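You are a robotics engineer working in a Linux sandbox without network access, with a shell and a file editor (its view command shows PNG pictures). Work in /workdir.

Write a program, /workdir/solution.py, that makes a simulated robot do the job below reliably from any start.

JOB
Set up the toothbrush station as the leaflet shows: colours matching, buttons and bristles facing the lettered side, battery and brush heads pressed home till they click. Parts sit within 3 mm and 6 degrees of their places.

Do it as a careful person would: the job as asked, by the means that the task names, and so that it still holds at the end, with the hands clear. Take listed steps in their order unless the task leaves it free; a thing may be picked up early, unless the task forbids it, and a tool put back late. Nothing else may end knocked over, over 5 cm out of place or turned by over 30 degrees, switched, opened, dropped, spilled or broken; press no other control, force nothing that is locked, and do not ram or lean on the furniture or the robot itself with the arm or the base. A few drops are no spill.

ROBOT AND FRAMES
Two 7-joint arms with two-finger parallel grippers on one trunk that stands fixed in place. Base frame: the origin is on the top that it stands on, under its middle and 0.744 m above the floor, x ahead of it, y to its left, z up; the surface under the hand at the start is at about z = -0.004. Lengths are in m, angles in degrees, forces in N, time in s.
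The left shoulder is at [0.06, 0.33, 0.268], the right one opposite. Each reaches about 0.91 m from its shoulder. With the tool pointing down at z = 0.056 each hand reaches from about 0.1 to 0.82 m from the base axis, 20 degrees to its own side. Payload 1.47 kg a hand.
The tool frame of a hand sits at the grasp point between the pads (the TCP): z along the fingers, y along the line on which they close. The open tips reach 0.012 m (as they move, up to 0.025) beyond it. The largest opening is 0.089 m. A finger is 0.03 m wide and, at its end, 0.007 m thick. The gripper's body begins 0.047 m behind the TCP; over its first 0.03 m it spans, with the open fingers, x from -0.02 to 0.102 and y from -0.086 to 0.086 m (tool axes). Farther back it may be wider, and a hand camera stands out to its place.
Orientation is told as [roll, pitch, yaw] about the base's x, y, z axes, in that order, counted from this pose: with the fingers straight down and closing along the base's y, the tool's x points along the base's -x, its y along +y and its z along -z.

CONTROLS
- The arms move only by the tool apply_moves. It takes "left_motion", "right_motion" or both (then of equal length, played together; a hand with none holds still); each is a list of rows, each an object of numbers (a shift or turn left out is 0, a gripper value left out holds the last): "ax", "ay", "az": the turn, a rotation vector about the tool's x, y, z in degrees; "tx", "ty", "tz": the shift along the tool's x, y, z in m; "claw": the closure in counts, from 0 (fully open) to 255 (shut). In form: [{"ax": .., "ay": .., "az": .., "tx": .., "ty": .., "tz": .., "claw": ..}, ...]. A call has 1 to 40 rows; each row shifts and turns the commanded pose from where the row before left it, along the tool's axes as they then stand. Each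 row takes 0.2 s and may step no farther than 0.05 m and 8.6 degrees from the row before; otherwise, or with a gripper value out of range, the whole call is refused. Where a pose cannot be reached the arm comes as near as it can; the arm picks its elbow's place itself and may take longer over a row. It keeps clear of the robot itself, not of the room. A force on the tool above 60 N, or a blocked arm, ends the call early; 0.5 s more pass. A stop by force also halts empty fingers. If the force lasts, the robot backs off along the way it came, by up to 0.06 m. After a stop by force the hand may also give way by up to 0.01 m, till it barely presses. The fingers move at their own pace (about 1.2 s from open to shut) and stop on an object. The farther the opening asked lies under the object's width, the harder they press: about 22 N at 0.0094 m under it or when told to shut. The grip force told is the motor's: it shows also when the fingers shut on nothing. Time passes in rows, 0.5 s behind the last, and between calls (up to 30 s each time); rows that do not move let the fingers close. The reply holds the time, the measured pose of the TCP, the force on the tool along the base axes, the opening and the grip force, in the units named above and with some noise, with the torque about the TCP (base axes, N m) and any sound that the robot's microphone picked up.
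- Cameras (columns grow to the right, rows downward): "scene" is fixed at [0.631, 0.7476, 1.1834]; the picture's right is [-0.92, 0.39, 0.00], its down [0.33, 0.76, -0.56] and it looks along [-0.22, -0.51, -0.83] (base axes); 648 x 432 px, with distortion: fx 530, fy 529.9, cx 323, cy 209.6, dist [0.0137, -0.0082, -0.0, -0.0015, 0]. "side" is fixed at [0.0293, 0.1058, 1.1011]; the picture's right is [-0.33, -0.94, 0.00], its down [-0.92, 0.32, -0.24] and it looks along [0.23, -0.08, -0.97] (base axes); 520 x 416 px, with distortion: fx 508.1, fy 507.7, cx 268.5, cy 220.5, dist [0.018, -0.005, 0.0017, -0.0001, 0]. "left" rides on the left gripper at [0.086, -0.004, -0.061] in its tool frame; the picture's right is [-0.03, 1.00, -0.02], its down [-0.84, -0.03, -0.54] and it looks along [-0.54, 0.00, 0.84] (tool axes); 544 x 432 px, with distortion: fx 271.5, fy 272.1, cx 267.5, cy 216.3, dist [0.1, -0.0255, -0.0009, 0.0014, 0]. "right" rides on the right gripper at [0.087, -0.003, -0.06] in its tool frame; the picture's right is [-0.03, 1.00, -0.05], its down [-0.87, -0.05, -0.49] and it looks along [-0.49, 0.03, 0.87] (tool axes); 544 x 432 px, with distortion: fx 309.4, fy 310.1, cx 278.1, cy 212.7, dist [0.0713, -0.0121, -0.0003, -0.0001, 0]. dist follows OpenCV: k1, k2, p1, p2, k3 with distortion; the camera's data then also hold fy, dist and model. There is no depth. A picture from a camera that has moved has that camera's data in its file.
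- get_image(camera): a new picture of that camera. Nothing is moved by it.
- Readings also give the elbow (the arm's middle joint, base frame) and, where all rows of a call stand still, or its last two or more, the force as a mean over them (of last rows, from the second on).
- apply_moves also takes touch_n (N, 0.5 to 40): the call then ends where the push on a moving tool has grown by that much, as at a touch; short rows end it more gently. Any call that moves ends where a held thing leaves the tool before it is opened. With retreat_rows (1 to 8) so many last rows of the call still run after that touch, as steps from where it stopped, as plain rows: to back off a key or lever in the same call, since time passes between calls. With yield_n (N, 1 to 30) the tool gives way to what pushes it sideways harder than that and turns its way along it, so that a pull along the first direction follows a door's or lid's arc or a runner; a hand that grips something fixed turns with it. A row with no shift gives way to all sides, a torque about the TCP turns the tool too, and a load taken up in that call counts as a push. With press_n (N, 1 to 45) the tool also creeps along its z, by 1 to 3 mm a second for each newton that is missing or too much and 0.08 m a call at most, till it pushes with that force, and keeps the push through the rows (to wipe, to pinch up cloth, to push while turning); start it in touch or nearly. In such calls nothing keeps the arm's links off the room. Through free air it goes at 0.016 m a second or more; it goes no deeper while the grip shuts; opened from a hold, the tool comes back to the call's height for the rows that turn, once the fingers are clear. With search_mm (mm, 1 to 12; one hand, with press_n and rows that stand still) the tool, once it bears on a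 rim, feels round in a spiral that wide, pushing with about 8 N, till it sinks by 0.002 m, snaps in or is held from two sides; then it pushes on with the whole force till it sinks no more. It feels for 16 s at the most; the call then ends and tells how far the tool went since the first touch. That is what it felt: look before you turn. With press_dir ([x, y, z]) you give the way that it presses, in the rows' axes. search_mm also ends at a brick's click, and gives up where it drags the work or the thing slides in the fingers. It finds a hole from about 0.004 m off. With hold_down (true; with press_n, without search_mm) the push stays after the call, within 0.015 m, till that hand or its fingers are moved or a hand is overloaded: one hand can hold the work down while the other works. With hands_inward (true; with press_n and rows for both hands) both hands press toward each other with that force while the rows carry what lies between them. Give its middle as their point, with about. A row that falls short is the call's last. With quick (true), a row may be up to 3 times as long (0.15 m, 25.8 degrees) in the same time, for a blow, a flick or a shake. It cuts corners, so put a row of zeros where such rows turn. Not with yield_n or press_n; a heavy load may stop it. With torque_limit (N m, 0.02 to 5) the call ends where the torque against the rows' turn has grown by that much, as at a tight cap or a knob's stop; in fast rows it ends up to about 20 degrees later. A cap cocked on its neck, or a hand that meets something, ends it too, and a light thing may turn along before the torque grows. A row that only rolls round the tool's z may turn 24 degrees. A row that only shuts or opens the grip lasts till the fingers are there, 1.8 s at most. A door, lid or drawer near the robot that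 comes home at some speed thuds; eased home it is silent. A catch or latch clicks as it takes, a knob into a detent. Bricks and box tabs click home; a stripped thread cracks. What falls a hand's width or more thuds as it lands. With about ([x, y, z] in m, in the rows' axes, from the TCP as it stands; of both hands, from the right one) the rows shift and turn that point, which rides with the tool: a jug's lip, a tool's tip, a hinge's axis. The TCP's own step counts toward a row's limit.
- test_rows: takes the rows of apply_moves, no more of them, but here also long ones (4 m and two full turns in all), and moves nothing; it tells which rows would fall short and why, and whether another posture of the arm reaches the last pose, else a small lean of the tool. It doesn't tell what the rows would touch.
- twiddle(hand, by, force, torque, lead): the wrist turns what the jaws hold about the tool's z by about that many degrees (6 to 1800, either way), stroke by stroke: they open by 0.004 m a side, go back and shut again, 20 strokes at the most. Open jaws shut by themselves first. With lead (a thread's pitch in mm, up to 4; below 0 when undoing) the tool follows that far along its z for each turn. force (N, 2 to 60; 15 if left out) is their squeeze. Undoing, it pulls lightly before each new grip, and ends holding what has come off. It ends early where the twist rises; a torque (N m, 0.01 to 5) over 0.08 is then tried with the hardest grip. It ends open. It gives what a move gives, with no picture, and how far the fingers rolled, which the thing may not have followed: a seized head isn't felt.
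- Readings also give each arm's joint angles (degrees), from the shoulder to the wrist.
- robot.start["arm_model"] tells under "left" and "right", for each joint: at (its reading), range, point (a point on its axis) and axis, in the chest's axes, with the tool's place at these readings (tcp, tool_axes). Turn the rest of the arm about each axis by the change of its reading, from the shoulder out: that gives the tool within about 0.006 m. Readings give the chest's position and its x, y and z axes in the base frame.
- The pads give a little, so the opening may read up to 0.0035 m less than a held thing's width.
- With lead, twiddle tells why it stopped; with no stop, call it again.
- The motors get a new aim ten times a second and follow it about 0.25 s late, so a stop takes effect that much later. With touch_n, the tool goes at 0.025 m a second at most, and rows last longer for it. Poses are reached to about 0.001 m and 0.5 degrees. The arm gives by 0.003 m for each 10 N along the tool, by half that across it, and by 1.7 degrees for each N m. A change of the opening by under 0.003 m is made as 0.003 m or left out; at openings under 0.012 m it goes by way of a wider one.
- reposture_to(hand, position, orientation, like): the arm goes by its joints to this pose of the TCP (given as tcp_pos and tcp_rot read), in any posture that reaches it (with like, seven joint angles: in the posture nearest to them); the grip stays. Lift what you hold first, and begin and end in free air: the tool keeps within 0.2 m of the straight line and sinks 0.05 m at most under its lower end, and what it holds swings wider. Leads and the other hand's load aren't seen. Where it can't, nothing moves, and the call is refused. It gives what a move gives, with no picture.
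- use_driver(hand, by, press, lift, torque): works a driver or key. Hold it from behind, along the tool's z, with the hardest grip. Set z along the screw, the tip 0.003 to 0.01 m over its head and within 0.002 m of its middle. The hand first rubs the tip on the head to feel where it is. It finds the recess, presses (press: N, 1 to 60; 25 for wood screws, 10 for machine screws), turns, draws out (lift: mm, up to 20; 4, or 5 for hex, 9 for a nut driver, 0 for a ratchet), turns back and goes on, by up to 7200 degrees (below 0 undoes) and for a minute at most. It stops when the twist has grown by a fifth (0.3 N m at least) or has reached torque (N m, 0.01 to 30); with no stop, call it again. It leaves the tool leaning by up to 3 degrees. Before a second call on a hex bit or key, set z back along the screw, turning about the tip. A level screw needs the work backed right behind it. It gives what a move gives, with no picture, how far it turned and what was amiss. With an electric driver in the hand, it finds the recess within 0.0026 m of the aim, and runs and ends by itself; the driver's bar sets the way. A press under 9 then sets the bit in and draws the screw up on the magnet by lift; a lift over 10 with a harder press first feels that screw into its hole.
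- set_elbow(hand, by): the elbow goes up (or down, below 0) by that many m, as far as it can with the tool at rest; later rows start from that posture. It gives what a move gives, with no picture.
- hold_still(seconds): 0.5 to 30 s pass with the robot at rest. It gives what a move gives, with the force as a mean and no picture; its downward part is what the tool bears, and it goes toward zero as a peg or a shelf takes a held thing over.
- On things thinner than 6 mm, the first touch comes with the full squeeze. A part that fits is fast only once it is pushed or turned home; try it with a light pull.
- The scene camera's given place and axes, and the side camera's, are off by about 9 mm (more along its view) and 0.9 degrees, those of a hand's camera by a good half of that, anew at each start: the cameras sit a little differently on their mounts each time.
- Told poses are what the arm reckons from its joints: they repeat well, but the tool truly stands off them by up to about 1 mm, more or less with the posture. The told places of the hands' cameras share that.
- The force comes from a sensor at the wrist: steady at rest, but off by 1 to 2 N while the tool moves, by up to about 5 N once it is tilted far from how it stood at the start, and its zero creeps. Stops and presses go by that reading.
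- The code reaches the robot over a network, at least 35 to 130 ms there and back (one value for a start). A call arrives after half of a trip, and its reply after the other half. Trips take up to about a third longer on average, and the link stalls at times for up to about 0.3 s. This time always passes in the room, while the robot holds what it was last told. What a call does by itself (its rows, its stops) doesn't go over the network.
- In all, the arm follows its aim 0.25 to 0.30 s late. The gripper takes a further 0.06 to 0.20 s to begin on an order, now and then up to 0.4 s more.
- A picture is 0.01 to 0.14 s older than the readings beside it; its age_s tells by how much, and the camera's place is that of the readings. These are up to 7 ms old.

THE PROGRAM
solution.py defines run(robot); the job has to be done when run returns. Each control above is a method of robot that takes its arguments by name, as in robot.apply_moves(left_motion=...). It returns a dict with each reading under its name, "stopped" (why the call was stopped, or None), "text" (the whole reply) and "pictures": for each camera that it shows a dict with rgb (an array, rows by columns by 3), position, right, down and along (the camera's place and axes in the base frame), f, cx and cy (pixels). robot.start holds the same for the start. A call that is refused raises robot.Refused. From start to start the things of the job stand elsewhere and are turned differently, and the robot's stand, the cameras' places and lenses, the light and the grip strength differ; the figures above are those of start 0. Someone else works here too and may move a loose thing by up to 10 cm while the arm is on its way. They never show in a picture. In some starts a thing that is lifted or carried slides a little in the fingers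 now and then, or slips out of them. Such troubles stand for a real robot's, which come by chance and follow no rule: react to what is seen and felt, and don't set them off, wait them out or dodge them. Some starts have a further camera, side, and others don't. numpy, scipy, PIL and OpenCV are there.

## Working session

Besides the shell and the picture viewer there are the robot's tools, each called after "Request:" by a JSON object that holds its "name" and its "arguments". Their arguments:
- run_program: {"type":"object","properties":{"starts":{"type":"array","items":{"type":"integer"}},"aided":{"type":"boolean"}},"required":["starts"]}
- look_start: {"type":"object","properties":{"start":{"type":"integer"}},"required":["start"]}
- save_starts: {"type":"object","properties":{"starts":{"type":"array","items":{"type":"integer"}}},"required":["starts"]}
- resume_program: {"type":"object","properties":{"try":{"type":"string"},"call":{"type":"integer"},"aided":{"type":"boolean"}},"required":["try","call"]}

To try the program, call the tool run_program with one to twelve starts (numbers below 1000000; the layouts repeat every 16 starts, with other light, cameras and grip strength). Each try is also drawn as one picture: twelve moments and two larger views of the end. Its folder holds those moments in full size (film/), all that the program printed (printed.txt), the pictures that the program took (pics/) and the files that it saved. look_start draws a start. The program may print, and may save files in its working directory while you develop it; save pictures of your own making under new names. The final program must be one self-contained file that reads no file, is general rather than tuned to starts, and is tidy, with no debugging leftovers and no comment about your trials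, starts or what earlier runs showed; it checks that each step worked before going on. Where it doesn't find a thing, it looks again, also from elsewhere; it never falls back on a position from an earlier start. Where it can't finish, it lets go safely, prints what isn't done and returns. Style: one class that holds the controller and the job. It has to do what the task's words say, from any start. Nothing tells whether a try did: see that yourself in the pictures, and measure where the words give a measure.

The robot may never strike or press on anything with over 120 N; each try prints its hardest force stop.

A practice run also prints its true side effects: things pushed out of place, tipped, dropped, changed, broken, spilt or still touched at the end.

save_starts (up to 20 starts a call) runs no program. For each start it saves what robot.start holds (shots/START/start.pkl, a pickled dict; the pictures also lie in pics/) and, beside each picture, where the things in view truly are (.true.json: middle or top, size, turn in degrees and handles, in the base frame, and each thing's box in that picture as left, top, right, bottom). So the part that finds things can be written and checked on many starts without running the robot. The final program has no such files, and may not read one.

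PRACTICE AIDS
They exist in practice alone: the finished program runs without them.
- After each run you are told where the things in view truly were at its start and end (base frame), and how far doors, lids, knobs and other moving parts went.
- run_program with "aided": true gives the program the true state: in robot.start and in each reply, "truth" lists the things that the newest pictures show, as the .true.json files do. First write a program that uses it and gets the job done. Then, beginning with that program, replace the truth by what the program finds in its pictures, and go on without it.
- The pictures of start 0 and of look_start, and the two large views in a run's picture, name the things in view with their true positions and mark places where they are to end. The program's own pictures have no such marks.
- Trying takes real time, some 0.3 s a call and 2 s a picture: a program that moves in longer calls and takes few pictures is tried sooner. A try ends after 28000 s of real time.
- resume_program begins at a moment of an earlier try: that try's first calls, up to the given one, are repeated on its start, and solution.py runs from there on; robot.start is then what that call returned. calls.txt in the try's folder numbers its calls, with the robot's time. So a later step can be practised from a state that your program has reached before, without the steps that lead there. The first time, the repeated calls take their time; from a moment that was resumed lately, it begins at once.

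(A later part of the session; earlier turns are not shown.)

```bash
cd /workdir && ls && wc -l src/*.py dev/*.py && cat runs/008_start12/log.txt | cut -c1-260 | tail -120
```

```text
dev
pics
runs
shots
solution.py
src
start0
viz
   263 src/a_geometry.py
    93 src/b_models.py
   222 src/c_vision.py
   129 src/d_search.py
   181 src/e_arm.py
   187 src/f_control.py
   138 src/g_seeing.py
   203 src/h_job.py
     6 dev/build.py
    69 dev/core.py
    49 dev/hooks.py
    24 dev/leaf.py
    71 dev/lib0.py
    21 dev/mosaic.py
    15 dev/show.py
    25 dev/t1.py
    27 dev/t10.py
    29 dev/t11.py
     9 dev/t12.py
    35 dev/t13.py
    14 dev/t14.py
    16 dev/t15.py
    30 dev/t2.py
     5 dev/t3.py
    29 dev/t4.py
    39 dev/t5.py
    16 dev/t6.py
    19 dev/t7.py
    11 dev/t8.py
    19 dev/t9.py
    20 dev/truth.py
  2014 total
[38 47]     . repos l 0  [0.2119, 0.0478, 0.3289] [0.1, 0.3, -100.1] F [-0.1, 0.1, 0.0] w 0.0888 q [ 62 -31   0 129   0  82 142] 
[40 48]     . apply l 3  [0.2119, 0.0482, 0.2799] [-0.2, -0.2, -100.0] F [-0.2, 0.1, 0.1] w 0.0888 q [ 61 -31   0 137   0  74 141] {"left joints allow a turn about the tool's z of": [360.0, -90.0]}
[41 48] travel 0.0 0.279 drift 0.0 spin -70
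[43 52]     . apply l 13  [0.1801, -0.0414, 0.2517] [0.1, 20.0, 179.9] F [-0.3, 0.4, 0.2] w 0.0888 q [ 77 -19   5 134 -20  63  91] {"left joints allow a turn about the tool's z of": [280.0, -90.0]}
[44 52] travel 0.0 0.252 drift 5.0 spin -89
[46 56]     . apply l 13  [0.2126, -0.1314, 0.2788] [0.2, 0.0, 100.2] F [-0.2, 0.3, -0.2] w 0.0888 q [ 82   2 -10 107   1  72  -8] {"left joints allow a turn about the tool's z of": [160.0, -180.0]}
[47 56] travel 0.0 0.279 drift 11.0 spin 170
[49 62]     . apply l 25  [0.2793, 0.5201, 0.3799] [0.2, 0.0, -90.0] F [-0.2, 0.2, -0.4] w 0.0888 q [ 15 -47 -32 122 -23  99  78] {"left joints allow a turn about the tool's z of": [300.0, -210.0]}
[49 62] travel 0.0 0.38 drift 0.0 spin 10
[51 66]     . apply r 14  [0.2073, -0.1392, 0.2807] [0.1, 0.3, 100.2] F [0.3, 0.1, 0.2] w 0.0888 q [-12 -68  37 144  34  98  89] {"right joints allow a turn about the tool's z of": [90.0, -360.0]}
[52 66] travel 0.0 0.281 drift 64.0 spin 56
[53 68]     . apply r 3  [0.208, -0.1401, 0.331] [0.1, 0.2, 100.1] F [-0.1, 0.0, -0.1] w 0.0888 q [-14 -65  33 135  30 104  89] {"right joints allow a turn about the tool's z of": [90.0, -360.0]}
[54 71]     . repos r 0  [0.1864, -0.046, 0.3066] [0.1, 20.2, -180.0] F [0.1, 0.1, 0.1] w 0.0888 q [ 82 -38  -1 140 -21  76  86] 
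[56 72]     . apply r 3  [0.1862, -0.047, 0.2569] [0.0, 20.2, 179.9] F [0.1, 0.4, 0.4] w 0.0888 q [ 80 -38  -1 148 -22  68  88] {"right joints allow a turn about the tool's z of": [170.0, -310.0]}
[57 72] travel 0.0 0.257 drift 1.0 spin 88
[59 76]     . apply r 13  [0.218, 0.0544, 0.2814] [-0.3, -0.1, -99.8] F [0.3, 0.3, 0.2] w 0.0888 q [103 -14 -32 120  -8  72  -6] {"right joints allow a turn about the tool's z of": [180.0, -210.0]}
[60 76] calibration [ 0.198  -0.0385  0.0008] 72.7 0.9979 0.78 [array([3.6, 1.8, 6.1]), array([-6.2,  0.9, -8. ])]
[60 76] search timer 1.41 [ 0.3097 -0.1192  0.0008] yaw 0.0 lean 0.0
[60 76] search floss 1.3 [ 0.4921 -0.1322  0.0008] yaw -16.6 lean 0.0
[60 76] search cup 1.22 [ 0.4767 -0.362   0.0008] yaw -0.0 lean 0.0
[60 76] search blue handle 1.22 [0.2711 0.1668 0.0008] yaw -83.4 lean 0.0
[60 76] search pink handle 1.12 [0.3489 0.0836 0.0008] yaw -88.5 lean 0.0
[60 76] search green handle 1.06 [0.277  0.2474 0.0008] yaw -109.2 lean 0.0
[60 76] search blue collar 1.12 [0.4269 0.174  0.0008] yaw -0.0 lean 0.0
[60 76] search pink collar 1.16 [0.3547 0.2196 0.0008] yaw 0.0 lean 0.0
[60 76] search green collar 1.12 [0.1145 0.1684 0.0008] yaw 0.0 lean 0.0
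[60 76] search blue handle's head 1.16 [ 0.3583 -0.3552  0.0108] yaw -82.9 lean 0.0
[60 76] search pink handle's head 1.13 [ 0.3514 -0.4057  0.0108] yaw -83.3 lean 0.0
[60 76] search green handle's head 1.12 [ 0.3562 -0.3258  0.0108] yaw -90.7 lean 0.0
[60 76] search battery 1.36 [ 0.4442 -0.0663  0.0118] yaw -147.2 lean 90.0
[60 76] travel 0.0 0.282 drift 36.0 spin 38
[61 99]     . apply r 3  [0.2177, 0.0547, 0.3312] [-0.3, -0.1, -100.0] F [0.2, 0.1, 0.3] w 0.0888 q [106 -15 -33 113  -8  80  -5] {"right joints allow a turn about the tool's z of": [180.0, -210.0]}
[62 102]     . repos r 0  [0.4475, -0.0615, 0.2518] [-0.3, -6.9, -57.3] F [0.1, 0.1, 0.4] w 0.0888 q [ 41   0  -3 113  -7  68 -82] 
[64 104]     . apply r 5  [0.4538, -0.0711, 0.1021] [0.0, -7.3, -57.4] F [0.2, 0.3, 0.4] w 0.0888 q [ 39  11  -3 126 -10  44 -80] {"right joints allow a turn about the tool's z of": [260.0, -100.0]}
[65 104] travel 0.2 0.17 drift 3.0 spin -147
[67 112]     . apply r 25  [0.4568, -0.0889, 0.1025] [-0.1, -7.3, 142.8] F [0.1, 0.2, 0.6] w 0.0888 q [ 38  11  -9 125  12  47  58] {"right joints allow a turn about the tool's z of": [120.0, -240.0]}
[68 112] search battery 1.24 [ 0.4436 -0.0665  0.0118] yaw -147.5 lean 90.0
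[70 112] PLAN battery aside cost 7.3 pitch -30 spin 173 open 0.088 [ 0.2    -0.5     0.0008] yaw -7.5 lean 0.0
[70 112] travel 0.0 0.124 drift 9.0 spin 1
[72 118]     . apply r 7  [0.454, -0.0819, 0.0585] [-0.2, -30.0, 122.9] F [0.6, 0.3, 0.2] w 0.0888 q [ 28  20  -8 123  42  52  47] {"right joints allow a turn about the tool's z of": [130.0, -230.0]}
[73 118]   fit 0 battery [16] q 0.66 sh 0.47 d [ 0.8 -4.1 -0. ] [ 0.   0.6 -0. ] [ 0.4444 -0.0707  0.0118] yaw -148.0 lean 90.0
[74 121]     . apply r 2 {'touch_n': 6} [0.4537, -0.0864, 0.0264] [-0.1, -30.0, 122.0] F [0.2, 0.0, 0.4] w 0.0888 q [ 28  24  -7 123  45  49  44] {"right joints allow a turn about the tool's z of": [140.0, -290.0]}
[75 123]     . apply r 1  [0.4537, -0.0865, 0.0267] [-0.2, -30.0, 122.0] F [0.0, -0.1, 0.6] w 0.07 q [ 28  24  -7 123  45  49  44] {"right joints allow a turn about the tool's z of": [140.0, -290.0]}
[75 123] gripped 0.0699 0.07
[76 123]     . apply r 1  [0.4535, -0.0872, 0.0563] [-0.1, -30.0, 122.0] F [0.0, 0.2, -0.6] w 0.07 q [ 28  20  -8 124  42  52  47] {"right joints allow a turn about the tool's z of": [130.0, -230.0]}
[76 123] travel 0.8 0.398 drift 8.0 spin 118
[78 134]     . apply r 38  [0.198, -0.5138, 0.0435] [-0.2, 59.9, -97.5] F [0.3, 0.5, -0.3] w 0.07 q [  25  -95 -102  130  -44  101 -103] {"right joints allow a turn about the tool's z of": [340.0, -80.0]}
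[79 136]     . apply r 1 {'touch_n': 2.5} [0.1983, -0.5144, 0.0218] [-0.3, 60.0, -97.6] F [0.3, 0.3, 0.9] w 0.07 q [  26  -96 -104  129  -46  100 -105] {'stopped': "stopped in row 1 (right hand): the force on the tool changed by as much as was asked; the comma
[80 137]     . apply r 1  [0.1983, -0.5143, 0.0218] [-0.3, 59.9, -97.6] F [0.4, 0.4, 0.2] w 0.0828 q [  26  -96 -104  129  -46  100 -105] {"right joints allow a turn about the tool's z of": [340.0, -80.0]}
[81 138]     . apply r 1  [0.198, -0.5137, 0.0546] [-0.3, 59.8, -97.6] F [0.3, 0.6, 0.1] w 0.0828 q [  25  -94 -100  130  -42  101 -103] {"right joints allow a turn about the tool's z of": [340.0, -80.0]}
[82 139]     . apply r 1  [0.1981, -0.5143, 0.0543] [0.0, 60.0, -97.3] F [0.3, 0.5, 0.1] w 0.0888 q [  25  -94 -100  130  -42  101 -103] {"right joints allow a turn about the tool's z of": [340.0, -80.0]}
[82 139] travel 0.8 0.333 drift 117.0 spin 77
[83 142]     . apply r 9  [0.1858, -0.6007, 0.3828] [0.1, 59.9, -97.2] F [0.3, 0.3, -0.1] w 0.0888 q [ 41 -73 -70  94  -5 126 -89] {"right joints allow a turn about the tool's z of": [320.0, -150.0]}
[84 145]     . repos r 0  [0.2111, -0.5277, 0.3823] [0.0, 8.2, -77.7] F [-0.1, 0.0, 0.6] w 0.0888 q [ -51  -36   -3  122    2  102 -156] 
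[86 147]     . apply r 7  [0.2085, -0.5141, 0.109] [0.1, 8.3, -77.5] F [0.3, 0.1, 0.1] w 0.0888 q [ -50  -31   -4  165    2   54 -157] {"right joints allow a turn about the tool's z of": [360.0, -70.0]}
[87 147]    truth battery pack [0.202, -0.494, 0.016] 172.0 0
[87 147] travel 0.1 0.109 drift 4.0 spin -105
[89 152]     . apply r 15  [0.2082, -0.5047, 0.1114] [0.1, -6.9, -177.6] F [0.2, 0.1, 0.2] w 0.0888 q [-70 -41  28 168  16  54 -61] {"right joints allow a turn about the tool's z of": [280.0, -180.0]}
[90 152] search battery 1.12 [ 0.199  -0.4924  0.0008] yaw -6.5 lean 0.0
[92 152]    test right hand would fall short: row 1 (row 1: the arm would meet the robot's body; short by 0.273 m and 46.0 degrees; another posture of the arm reaches the last pose)
[92 152] PLAN battery home cost 3.0 pitch -15 spin 90 open 0.04 [ 0.1323 -0.1017  0.0228] yaw 72.7 lean 0.0
[93 156]     . apply r 1  [0.2081, -0.5047, 0.1113] [0.1, -6.9, -177.6] F [0.5, 0.2, 0.4] w 0.0399 q [-70 -41  28 168  16  54 -61] {"right joints allow a turn about the tool's z of": [280.0, -180.0]}
[93 156] travel 0.0 0.111 drift 28.0 spin -34
[95 158]     . apply r 4  [0.2056, -0.4929, 0.079] [0.2, -15.0, 173.6] F [0.1, 0.2, 0.2] w 0.0399 q [-75 -31  39 167  13  51 -45] {"right joints allow a turn about the tool's z of": [260.0, -150.0]}
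[96 158]   fit 1 battery [19] q 0.80 sh 1.00 d [ 0.7  0.2 -0. ] [-0.  -0.  -0.3] [ 0.1997 -0.4922  0.0008] yaw -6.7 lean 0.0
[97 160]     . apply r 2 {'touch_n': 6} [0.206, -0.493, 0.0409] [0.1, -14.9, 173.2] F [0.0, 0.0, 0.3] w 0.0399 q [-79 -21  43 169  10  40 -41] {"right joints allow a turn about the tool's z of": [150.0, -150.0]}
[98 161]     . apply r 1  [0.206, -0.493, 0.0409] [0.1, -14.9, 173.2] F [0.0, 0.2, 0.2] w 0.0221 q [-79 -21  43 169  10  40 -41] {"right joints allow a turn about the tool's z of": [150.0, -150.0]}
[98 161] gripped 0.022 0.0221
[99 162]     . apply r 1  [0.2064, -0.4929, 0.0705] [0.1, -14.9, 173.1] F [0.0, 0.0, -0.1] w 0.0221 q [-76 -29  40 167  13  49 -44] {"right joints allow a turn about the tool's z of": [220.0, -150.0]}
[99 162] travel 0.0 0.157 drift 40.0 spin 64
[100 164]     . apply r 4  [0.2285, -0.4954, 0.2067] [0.2, -15.0, 173.0] F [-0.1, 0.0, -0.4] w 0.0221 q [-74 -42  32 150  10  79 -48] {"right joints allow a turn about the tool's z of": [280.0, -230.0]}
[101 168]     . repos r 0  [0.1395, -0.0776, 0.2067] [0.3, -14.7, -107.4] F [0.2, 0.0, -0.3] w 0.0221 q [ 70 -27   2 144   1  77  -1] 
[103 170]     . apply r 4  [0.1341, -0.0963, 0.0839] [-0.2, -15.0, -107.3] F [0.0, -0.2, 0.0] w 0.0221 q [ 69 -17   4 159   1  53  -1] {"right joints allow a turn about the tool's z of": [230.0, -220.0]}
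[104 170]    truth battery pack [0.132, -0.1, 0.059] -108.0 1
[104 170]   fit 2 battery [20] q 0.77 sh 0.47 d [-1.3  0.6 -0.1] [-0.1 -0.7  0.1] [ 0.1308 -0.1018  0.0437] yaw 72.8 lean 0.6
[104 170]   fit 3 base [20] q 0.63 sh 0.41 d [-2.1  0.8  0. ] [-0.   0.   0.5] [ 0.1959 -0.0377  0.0008] yaw 73.3 lean 0.0
[105 171]     . apply r 1  [0.1337, -0.0952, 0.0789] [-0.1, -15.7, -106.8] F [0.0, -0.1, -0.1] w 0.0221 q [ 69 -16   4 159   1  53  -2] {"right joints allow a turn about the tool's z of": [220.0, -180.0]}
[106 172]     . apply r 1 {'touch_n': 3} [0.1338, -0.0959, 0.0727] [-0.1, -15.6, -106.8] F [0.1, 0.1, -0.2] w 0.0221 q [ 69 -15   4 159   1  51  -2] {'stopped': "stopped in row 1 (right hand): the force on the tool changed by as much as was asked; the commande
[106 172] GAP battery [-0.3 -0.4  9.8]
[107 177]     . apply r 8 {'press_n': 8, 'search_mm': 3} [0.1331, -0.0953, 0.0634] [0.1, -15.8, -106.8] F [0.0, -0.3, 0.7] w 0.0221 q [ 69 -13   4 159   1  49  -1] {'stopped': 'stopped in row 8 (right hand): it sank and bears again, or is held from two sides; 
[107 177] GAP2 battery [-1.   0.2  0.5] time: 176.9
left_tcp_pos: [0.2797, 0.5199, 0.3798]
left_tcp_rot: [0.2, 0.0, -90.1]
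left_wrist_force: [0.0, 0.2, -0.5]
left_mean force: [0.02, 0.17, -0.53]
left_torque: [-0.03, 0.0, -0.01]
left_gripper_width: 0.0888
left_finger_force: 0.1
left_joint angles: [15.0, -46.5, -32.3, 121.8, -23.0, 98.9, 77
[108 179]     . apply r 8 {'press_n': 10} [0.133, -0.0952, 0.0633] [0.3, -15.8, -106.8] F [-1.1, -4.2, 10.5] w 0.0221 q [ 69 -13   5 159   1  49  -1] {"right joints allow a turn about the tool's z of": [180.0, -180.0]}
[108 179] PRESS 10 False [-1.1  0.3  0.4]
[109 181]     . apply r 8 {'press_n': 20} [0.133, -0.0953, 0.0632] [0.3, -15.7, -106.8] F [-2.6, -8.2, 20.1] w 0.0221 q [ 69 -13   5 160   1  49  -1] {"right joints allow a turn about the tool's z of": [180.0, -180.0]}
[109 181] PRESS 20 False [-1.1  0.2  0.3]
[110 184]     . apply r 8 {'press_n': 30} [0.1327, -0.0953, 0.0623] [0.2, -15.9, -106.8] F [-3.6, -11.4, 29.5] w 0.0221 q [ 68 -12   5 159   1  49  -1] {"right joints allow a turn about the tool's z of": [180.0, -180.0]}
[110 184] PRESS 30 False [-1.4  0.2 -0.6]
[111 186]     . apply r 8 {'press_n': 44} [0.133, -0.0951, 0.0616] [0.2, -16.6, -106.8] F [-5.0, -15.3, 43.7] w 0.0221 q [ 68 -12   5 159   1  49  -1] {"right joints allow a turn about the tool's z of": [180.0, -180.0]}
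[111 186] PRESS 44 False [-1.1  0.4 -1.3]
[112 188]     . apply r 1  [0.1329, -0.0952, 0.0616] [0.2, -16.7, -106.8] F [-0.1, 0.1, 0.2] w 0.0347 q [ 68 -12   5 159   1  50  -1] {"right joints allow a turn about the tool's z of": [180.0, -180.0]}
[113 189]     . apply r 1  [0.1327, -0.096, 0.0867] [0.2, -15.8, -106.8] F [-0.1, 0.1, 0.3] w 0.0347 q [ 68 -17   5 158   1  55  -1] {"right joints allow a turn about the tool's z of": [230.0, -180.0]}
[113 189] CRASH Traceback (most recent call last):
  File "solution.py", line 1460, in run
    try: job.run()
         ~~~~~~~^^
  File "solution.py", line 1411, in run
    self.install(thing)
    ~~~~~~~~~~~~^^^^^^^
  File "solution.py", line 1400, in install
    self.insert(thing, move.goal)
    ~~~~~~~~~~~^^^^^^^^^^^^^^^^^^
  File "solution.py", line 1376, in insert
    return self.let_go()
           ~~~~~~~~~~~^^
  File "solution.py", line 1322, in let_go
    self.go(raised(self.hand.aim, load.rise))
    ~~~~~~~^^^^^^^^^^^^^^^^^^^^^^^^^^^^^^^^^^
  File "solution.py", line 948, in go
    raise RuntimeError("the hand was stopped on its way")
RuntimeError: the hand was stopped on its way

[113 189] END real 184 cpu 43 undone ['battery', 'timer', 'floss', 'cup', 'blue handle', 'pink handle', 'green handle', 'blue collar', 'pink collar', 'green collar', "blue handle's head", "pink handle's head", "green handle's head"]
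```

```bash
cd /workdir && cat src/a_geometry.py src/b_models.py
```

```text
"""Sets up the toothbrush station in the leaflet's order.

Everything is located by fitting the outlines of simple solids to the pictures of the hand
cameras, whose mounts are first calibrated on the station base. Poses are 4 x 4 matrices in the
robot's base frame, in metres. A thing's own frame has its origin in the middle of its foot,
z up and its front (lettering, button, bristles) toward -y.
"""
import itertools
from types import SimpleNamespace as Record

import cv2
import numpy as np
from scipy import ndimage
from scipy.spatial import cKDTree
from scipy.spatial.transform import Rotation

MM = 0.001
UP = np.array([0.0, 0.0, 1.0])
SIDES = {"left": 1, "right": -1}
UNSEEN = "unseen"  # the colour of a solid that hides others but whose own outline is not used


# ---------------------------------------------------------------- poses

def shift(x=0.0, y=0.0, z=0.0):
    pose = np.eye(4)
    pose[:3, 3] = x, y, z
    return pose


def turn(axis, degrees):
    i, j = {"x": (1, 2), "y": (2, 0), "z": (0, 1)}[axis]
    cos, sin = np.cos(np.radians(degrees)), np.sin(np.radians(degrees))
    pose = np.eye(4)
    pose[i, i], pose[i, j], pose[j, i], pose[j, j] = cos, -sin, sin, cos
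    return pose


def twist(step):
    """The pose made of a shift step[:3] and a rotation vector step[3:6]."""
    pose = shift(*step[:3])
    pose[:3, :3] = Rotation.from_rotvec(step[3:6]).as_matrix()
    return pose


def untwist(pose):
    return np.r_[pose[:3, 3], Rotation.from_matrix(pose[:3, :3]).as_rotvec()]


def inverse(pose):
    return np.linalg.inv(pose)


def apply(pose, points):
    return np.asarray(points) @ pose[:3, :3].T + pose[:3, 3]


def placed(pose, position):
    pose = pose.copy()
    pose[:3, 3] = position
    return pose


def raised(pose, height):
    return shift(z=height) @ pose


def apart(first, second):
    """The distance and the angle (degrees) between two poses."""
    step = untwist(inverse(first) @ second)
    return np.linalg.norm(step[:3]), np.degrees(np.linalg.norm(step[3:]))


def stepped(poses, length, angle):
    """The poses after the first, with more put in between so that no step is too long."""
    result = []
    for first, second in zip(poses, poses[1:]):
        count = int(max(np.divide(apart(first, second), (length, angle)))) + 1
        step = untwist(inverse(first) @ second) / count
        result += [first @ twist(step * (i + 1)) for i in range(count)]
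    return result


def wrap(degrees):
    return (degrees + 180.0) % 360.0 - 180.0


def heading(vector):
    return np.degrees(np.arctan2(vector[1], vector[0]))


def lean(pose):
    return np.degrees(np.arccos(np.clip(pose[2, 2], -1, 1)))


def unit(vectors):
    return vectors / np.maximum(np.linalg.norm(vectors, axis=-1, keepdims=True), 1e-12)


def altered(record, **changes):
    return Record(**{**vars(record), **changes})


def tool_pose(position, yaw, pitch=0.0):
    """Fingers down, the camera looking toward yaw; a positive pitch raises the camera."""
    return shift(*position) @ turn("z", yaw) @ turn("y", pitch + 180)


# ---------------------------------------------------------------- solids (given in mm)

def lathe(colour, profile, at=(0, 0), bore=0.0):
    """A turned solid; the profile lists (height, radius) from the bottom up."""
    z, r = np.array(profile, float).T * MM
    return Record(form="lathe", colour=colour, at=np.array([*at, 0]) * MM, z=z, r=r, bore=bore * MM)


def block(colour, x, y, z, rounding=0.0):
    """A box over the ranges x, y and z, with rounded edges."""
    low, high = np.sort(np.array([x, y, z], float), axis=1).T * MM
    return Record(form="block", colour=colour, at=(low + high) / 2, half=(high - low) / 2,
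                  rounding=rounding * MM)


def panel(colour, radius, half_angle, z):
    """A patch on the front of a cylinder, left out of the cylinder's colour."""
    return Record(form="panel", colour=colour, at=np.zeros(3), r=radius * MM,
                  angle=np.radians(half_angle), z=np.array(z) * MM)


def pocket(at, half_x, half_y, wall, z):
    """Four walls round a rectangular opening."""
    x, y = at
    long = (x - half_x - wall, x + half_x + wall)
    short = (y - half_y, y + half_y)
    return ([block(UNSEEN, long, (y + s * half_y, y + s * (half_y + wall)), z) for s in (-1, 1)]
            + [block(UNSEEN, (x + s * half_x, x + s * (half_x + wall)), short, z) for s in (-1, 1)])


def distance(solid, points):
    """How far points lie outside a solid (below zero inside)."""
    p = points - solid.at
    if solid.form == "block":
        q = np.abs(p) - solid.half + solid.rounding
        x, y, z = q[..., 0], q[..., 1], q[..., 2]
        outside = np.sqrt(np.maximum(x, 0) ** 2 + np.maximum(y, 0) ** 2 + np.maximum(z, 0) ** 2)
        return outside + np.minimum(np.maximum(np.maximum(x, y), z), 0) - solid.rounding
    if solid.form == "panel":
        return np.ones(p.shape[:-1])
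    rho, z = np.hypot(p[..., 0], p[..., 1]), p[..., 2]
    radial = rho - np.interp(z, solid.z, solid.r)
    if solid.bore:
        radial = np.maximum(radial, solid.bore - rho)
    return np.maximum(radial, np.maximum(solid.z[0] - z, z - solid.z[-1]))


def fractions(length, spacing):
    count = max(1, int(round(length / spacing)))
    return (np.arange(count) + 0.5) / count


def around(angles, radius, z):
    angles, radius, z = np.broadcast_arrays(angles, radius, z)
    return np.stack([radius * np.cos(angles), radius * np.sin(angles), z], -1)


def grazing(points, first, second, eye):
    """The points of an edge between two faces where only one is seen, and the outward normals."""
    a = np.sum(first * (eye - points), -1, keepdims=True)
    b = np.sum(second * (eye - points), -1, keepdims=True)
    keep = (a * b < 0)[:, 0]
    return points[keep], unit(np.abs(b) * first + np.abs(a) * second)[keep]


def lathe_contours(solid, eye, spacing):
    corners = np.array([(solid.bore, solid.z[0]), *zip(solid.r, solid.z), (solid.bore, solid.z[-1])])
    sides = np.roll(corners, -1, 0) - corners
    normals = unit(np.stack([sides[:, 1], -sides[:, 0]], 1))
    reach, bearing = np.hypot(eye[0], eye[1]), np.arctan2(eye[1], eye[0])
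    for i, (r, z) in enumerate(corners):
        if r == 0:
            continue
        angles = 2 * np.pi * fractions(2 * np.pi * r, spacing)
        yield grazing(around(angles, r, z), around(angles, *normals[i - 1]),
                      around(angles, *normals[i]), eye)
        out, up = normals[i]
        level = out * r - up * (eye[2] - z)
        if abs(level) < abs(out) * reach:
            along = corners[i] + np.outer(fractions(np.hypot(*sides[i]), spacing), sides[i])
            for sign in (-1, 1):
                angles = np.full(len(along), bearing + sign * np.arccos(level / (out * reach)))
                yield around(angles, *along.T), around(angles, out, up)


def block_contours(solid, eye, spacing):
    half, axes = solid.half - solid.rounding, np.eye(3)
    for k, a, b in itertools.product(range(3), (-1, 1), (-1, 1)):
        first, second = a * axes[k - 1], b * axes[k - 2]
        along = np.outer(2 * fractions(2 * half[k], spacing) - 1, axes[k])
        edge = (along + first + second) * half
        points, normals = grazing(edge, first, second, eye)
        yield points + solid.rounding * normals, normals
        if solid.colour == "dark" and min(unit(eye - edge[0]) @ np.c_[first, second]) > 0.25:
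            normals = np.tile(unit(np.cross(axes[k], eye - edge[0])), (len(edge), 1))
            yield edge + solid.rounding * unit(first + second), normals


def panel_contours(solid, eye, spacing):
    height = solid.z[1] - solid.z[0]
    z = solid.z[0] + height * fractions(height, spacing)
    for sign in (-1, 1):
        angles = np.full(len(z), sign * solid.angle - np.pi / 2)
        points = around(angles, solid.r, z)
        seen = np.sum(around(angles, 1, 0) * unit((eye - points) * [1, 1, 0]), 1) > 0.4
        yield points[seen], sign * unit(np.cross(eye - points, UP))[seen]
    angles = solid.angle * (2 * fractions(2 * solid.angle * solid.r, spacing) - 1) - np.pi / 2
    for sign, z in zip((-1, 1), solid.z):
        points = around(angles, solid.r, z)
        seen = np.sum(around(angles, 1, 0) * unit(eye - points), 1) > 0.3
        normals = sign * unit(np.cross(around(angles + np.pi / 2, 1, 0), eye - points))
        yield points[seen], normals[seen]


CONTOURS = {"lathe": lathe_contours, "block": block_contours, "panel": panel_contours}


def outline(solids, eye, spacing):
    """Points, outward normals and colours of the borders that show from the eye."""
    pieces = [(p + s.at, n, np.full(len(p), i)) for i, s in enumerate(solids)
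              if s.colour != UNSEEN and not hasattr(s, "backdrop")
              for p, n in CONTOURS[s.form](s, eye - s.at, spacing)]
    points, normals, owners = (np.concatenate(column) for column in zip(*pieces))
    colours = np.array([s.colour for s in solids])[owners]
    is_panel = np.array([s.form == "panel" for s in solids])[owners]
    steps = np.r_[0.5, 1.5:15:1.5, 15:48:3] * MM
    start = (points + 0.7 * MM * normals)[:, None]
    ray = unit(eye - points)[:, None] * steps[:, None]
    keep = np.ones(len(points), bool)
    for index, solid in enumerate(solids):
        near = keep & (distance(solid, points) < steps[-1]) & ((owners != index) | (solid.form == "lathe"))
        keep[near] = distance(solid, start[near] + ray[near]).min(1, initial=1) > 0
        alike = near & keep & (colours == solid.colour) & ~is_panel
        keep[alike] = distance(solid, start[alike] - ray[alike]).min(1, initial=1) > 0
    return points[keep], normals[keep], colours[keep]


def skin(solids, spacing):
    """Points spread over the faces of solids."""
    clouds = []
    for solid in solids:
        if solid.form == "block":
            axes = [np.linspace(-1, 1, int(2 * h / spacing) + 2) for h in solid.half]
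            grid = np.stack(np.meshgrid(*axes), -1).reshape(-1, 3)
            clouds.append(solid.at + solid.half * grid[np.abs(grid).max(1) == 1])
        elif solid.form == "lathe":
            heights = np.linspace(solid.z[0], solid.z[-1], int(np.ptp(solid.z) / spacing) + 2)
            rings = [(np.interp(z, solid.z, solid.r), z) for z in heights]
            rings += [(r, solid.z[-1]) for r in np.arange(solid.bore, solid.r[-1], spacing)]
            for r, z in rings:
                angles = 2 * np.pi * fractions(2 * np.pi * r + 4 * spacing, spacing)
                clouds.append(solid.at + around(angles, r, z))
    return np.concatenate(clouds)


# ---------------------------------------------------------------- the kit (nominal size, mm)

# Hue, its tolerance and the usual saturation of the kit's colours.
HUES = {"pink": (338, 14, 0.4), "blue": (216, 15, 0.45), "green": (122, 24, 0.45),
        "teal": (177, 15, 0.45), "yellow": (46, 11, 0.7), "orange": (29, 9, 0.6)}
# Mixtures of red, green and blue in which small marks stand out from what is round them.
TINTS = {"stripe": (-0.07, 0.05, 0.02), "lamps": (-0.09, 0.18, -0.09), "print": (0.05, 0, 0)}
SOCKETS = {"blue": (-110, -25), "pink": (-50, -25), "green": (10, -25)}
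DECK = 22
SHOULDER = 136
BASE = [block("light", (-149.3, 149.3), (-69.4, 69.4), (0, DECK), 5),
        *(lathe(colour, [(DECK, 18.3), (46, 18.3)], at, 14.3) for colour, at in SOCKETS.items())]
SEAT_WALLS = [*pocket((-80, 44), 36, 12, 3, (DECK, 34)), *pocket((45, 44), 21, 9, 3, (DECK, 34)),
              lathe(UNSEEN, [(DECK, 15.4), (34, 15.4)], (115, 42), 12.4),
              lathe(UNSEEN, [(DECK, 27.8), (29, 27.8)], (90, -22), 24.8)]
ALL_ROUND = tuple(range(0, 360, 15))
SQUARE = (0, 90, 180, 270)
# Ways to rest: how a part is tipped, and the height of what it is on.
STANDING, ON_RACK = (np.eye(4), 0), (np.eye(4), 10 * MM)
LYING, ON_SIDE = (turn("x", -90), 0), (turn("y", 90), 0)


def part(name, solids, beacon, seat, entry, holds, **traits):
    """Describes a part.

    beacon: the colour by which it is spotted, and its y and z. seat: its place on its carrier.
    entry: how far it goes in. holds: heights for the fingertips, the best first.
    spins: the sides from which it can be taken. twins: the turns that leave it the same.
    mark: a colour, points and their normal, for a shape that looks the same upside down.
    """
    usual = dict(carrier="base", spins=ALL_ROUND, twins=ALL_ROUND, mark=None, clicks=False,
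                 rests=[STANDING, LYING], least=0.8)
    return Record(name=name, solids=solids, colour=beacon[0], beacon=np.array([0, *beacon[1:]]) * MM,
                  seat=np.array(seat) * MM, entry=entry * MM,
                  holds=np.array(holds) * MM, skin=skin(solids, 4 * MM), pose=None, done=False,
                  **{**usual, **traits})


def patch(x, y, z):
    return skin([block(UNSEEN, x, y, z)], 1.5 * MM)


def make_parts():
    """The parts in the leaflet's order."""
    parts = [
        part("battery", [block("dark", (-35, 35), (-11, 11), (0, 34), 2)], ("black", 0, 17),
             (-80, 44, DECK), 12, [16], spins=SQUARE, twins=(0, 180), clicks=True, least=1.0,
             rests=[LYING, STANDING, ON_SIDE],
             mark=("lamps", patch((-16, 16), (-3, 3), (34, 34)), (0, 0, 1))),
        part("timer", [lathe("orange", [(0, 11.2), (8.5, 11.2)]),
                       lathe(UNSEEN, [(8.5, 10), (72, 10)]),
                       lathe("orange", [(72, 11.2), (80, 11.2)])], ("orange", 0, 77),
             (115, 42, DECK), 12, [56], mark=("orange", patch((0, 0), (0, 0), (15, 19)), (0, -1, 0))),
        part("floss", [block("teal", (-19.9, 19.9), (-7.8, 7.8), (0, 46), 4.5)], ("teal", 0, 28),
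             (45, 44, DECK), 12, [22], spins=SQUARE, twins=(0, 180),
             mark=("print", patch((-12, 12), (-8, -8), (27, 30)), (0, -1, 0))),
        part("cup", [lathe("yellow", [(0, 21.7), (74, 27.9)])], ("yellow", 0, 50),
             (90, -22, DECK), 7, [54])]
    for colour, at in SOCKETS.items():
        solids = [lathe(colour, [(0, 13.3), (105, 13.25), (118, 12.6), (128, 11.2), (135.3, 9.3)]),
                  panel(colour, 13.6, 42.3, (24, 112)),
                  lathe("any", [(135.3, 5.3), (143, 5.3)]),
                  lathe("any", [(143, 2.3), (161, 2.3), (162.4, 1.2)])]
        parts.append(part(f"{colour} handle", solids, (colour, 0, 120), (*at, DECK), 24, [106, 112],
                          twins=(0,), mark=("white", patch((-5, 5), (-13, -13), (95, 100)), (0, -1, 0))))
    for colour in SOCKETS:
        parts.append(part(f"{colour} collar", [lathe(colour, [(0, 9.3), (7.8, 9.3)], bore=6.1)],
                          (colour, 0, 5), (0, 0, SHOULDER), 27, [2], carrier=f"{colour} handle"))
    for colour in SOCKETS:
        solids = [lathe("any", [(0, 6.8), (20, 6.8), (38, 4.4), (58, 3.4)]),
                  block("any", (-5.4, 5.4), (-2.5, 2.5), (58, 81), 1.5),
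                  block("any", (-4.3, 4.3), (-10.5, -2.5), (60, 78), 1),
                  block("stripe", (-1.2, 1.2), (-10.8, -10.4), (60, 78))]
        parts.append(part(f"{colour} handle's head", solids, ("stripe", -7, 76), (0, 0, SHOULDER + 8),
                          19, [57, 71], carrier=f"{colour} handle", spins=(0, 180), twins=(0,),
                          clicks=True, least=0.95,
                          rests=[ON_RACK, STANDING, LYING, ON_SIDE, (turn("y", -90), 0)]))
    return parts


TRUNK = [lathe(UNSEEN, [(0, 50), (48, 50), (52, 36), (100, 36), (104, 22), (800, 22)], (-4, 0)),
         block(UNSEEN, (-110, 68), (-28, 28), (78, 102)),
         *(lathe(UNSEEN, [(0, 64), (10, 64), (14, 54), (150, 46), (200, 50), (220, 62), (320, 62)],
                 (60, 330 * side)) for side in (-1, 1))]


def resting(thing, rotation, scale, spot):
    """The pose of a thing that is turned so and rests with its middle over a spot."""
    points = apply(rotation, thing.skin * scale)
    middle = (points.min(0) + points.max(0)) / 2
    return shift(*spot) @ shift(-middle[0], -middle[1], -points[:, 2].min()) @ rotation
```

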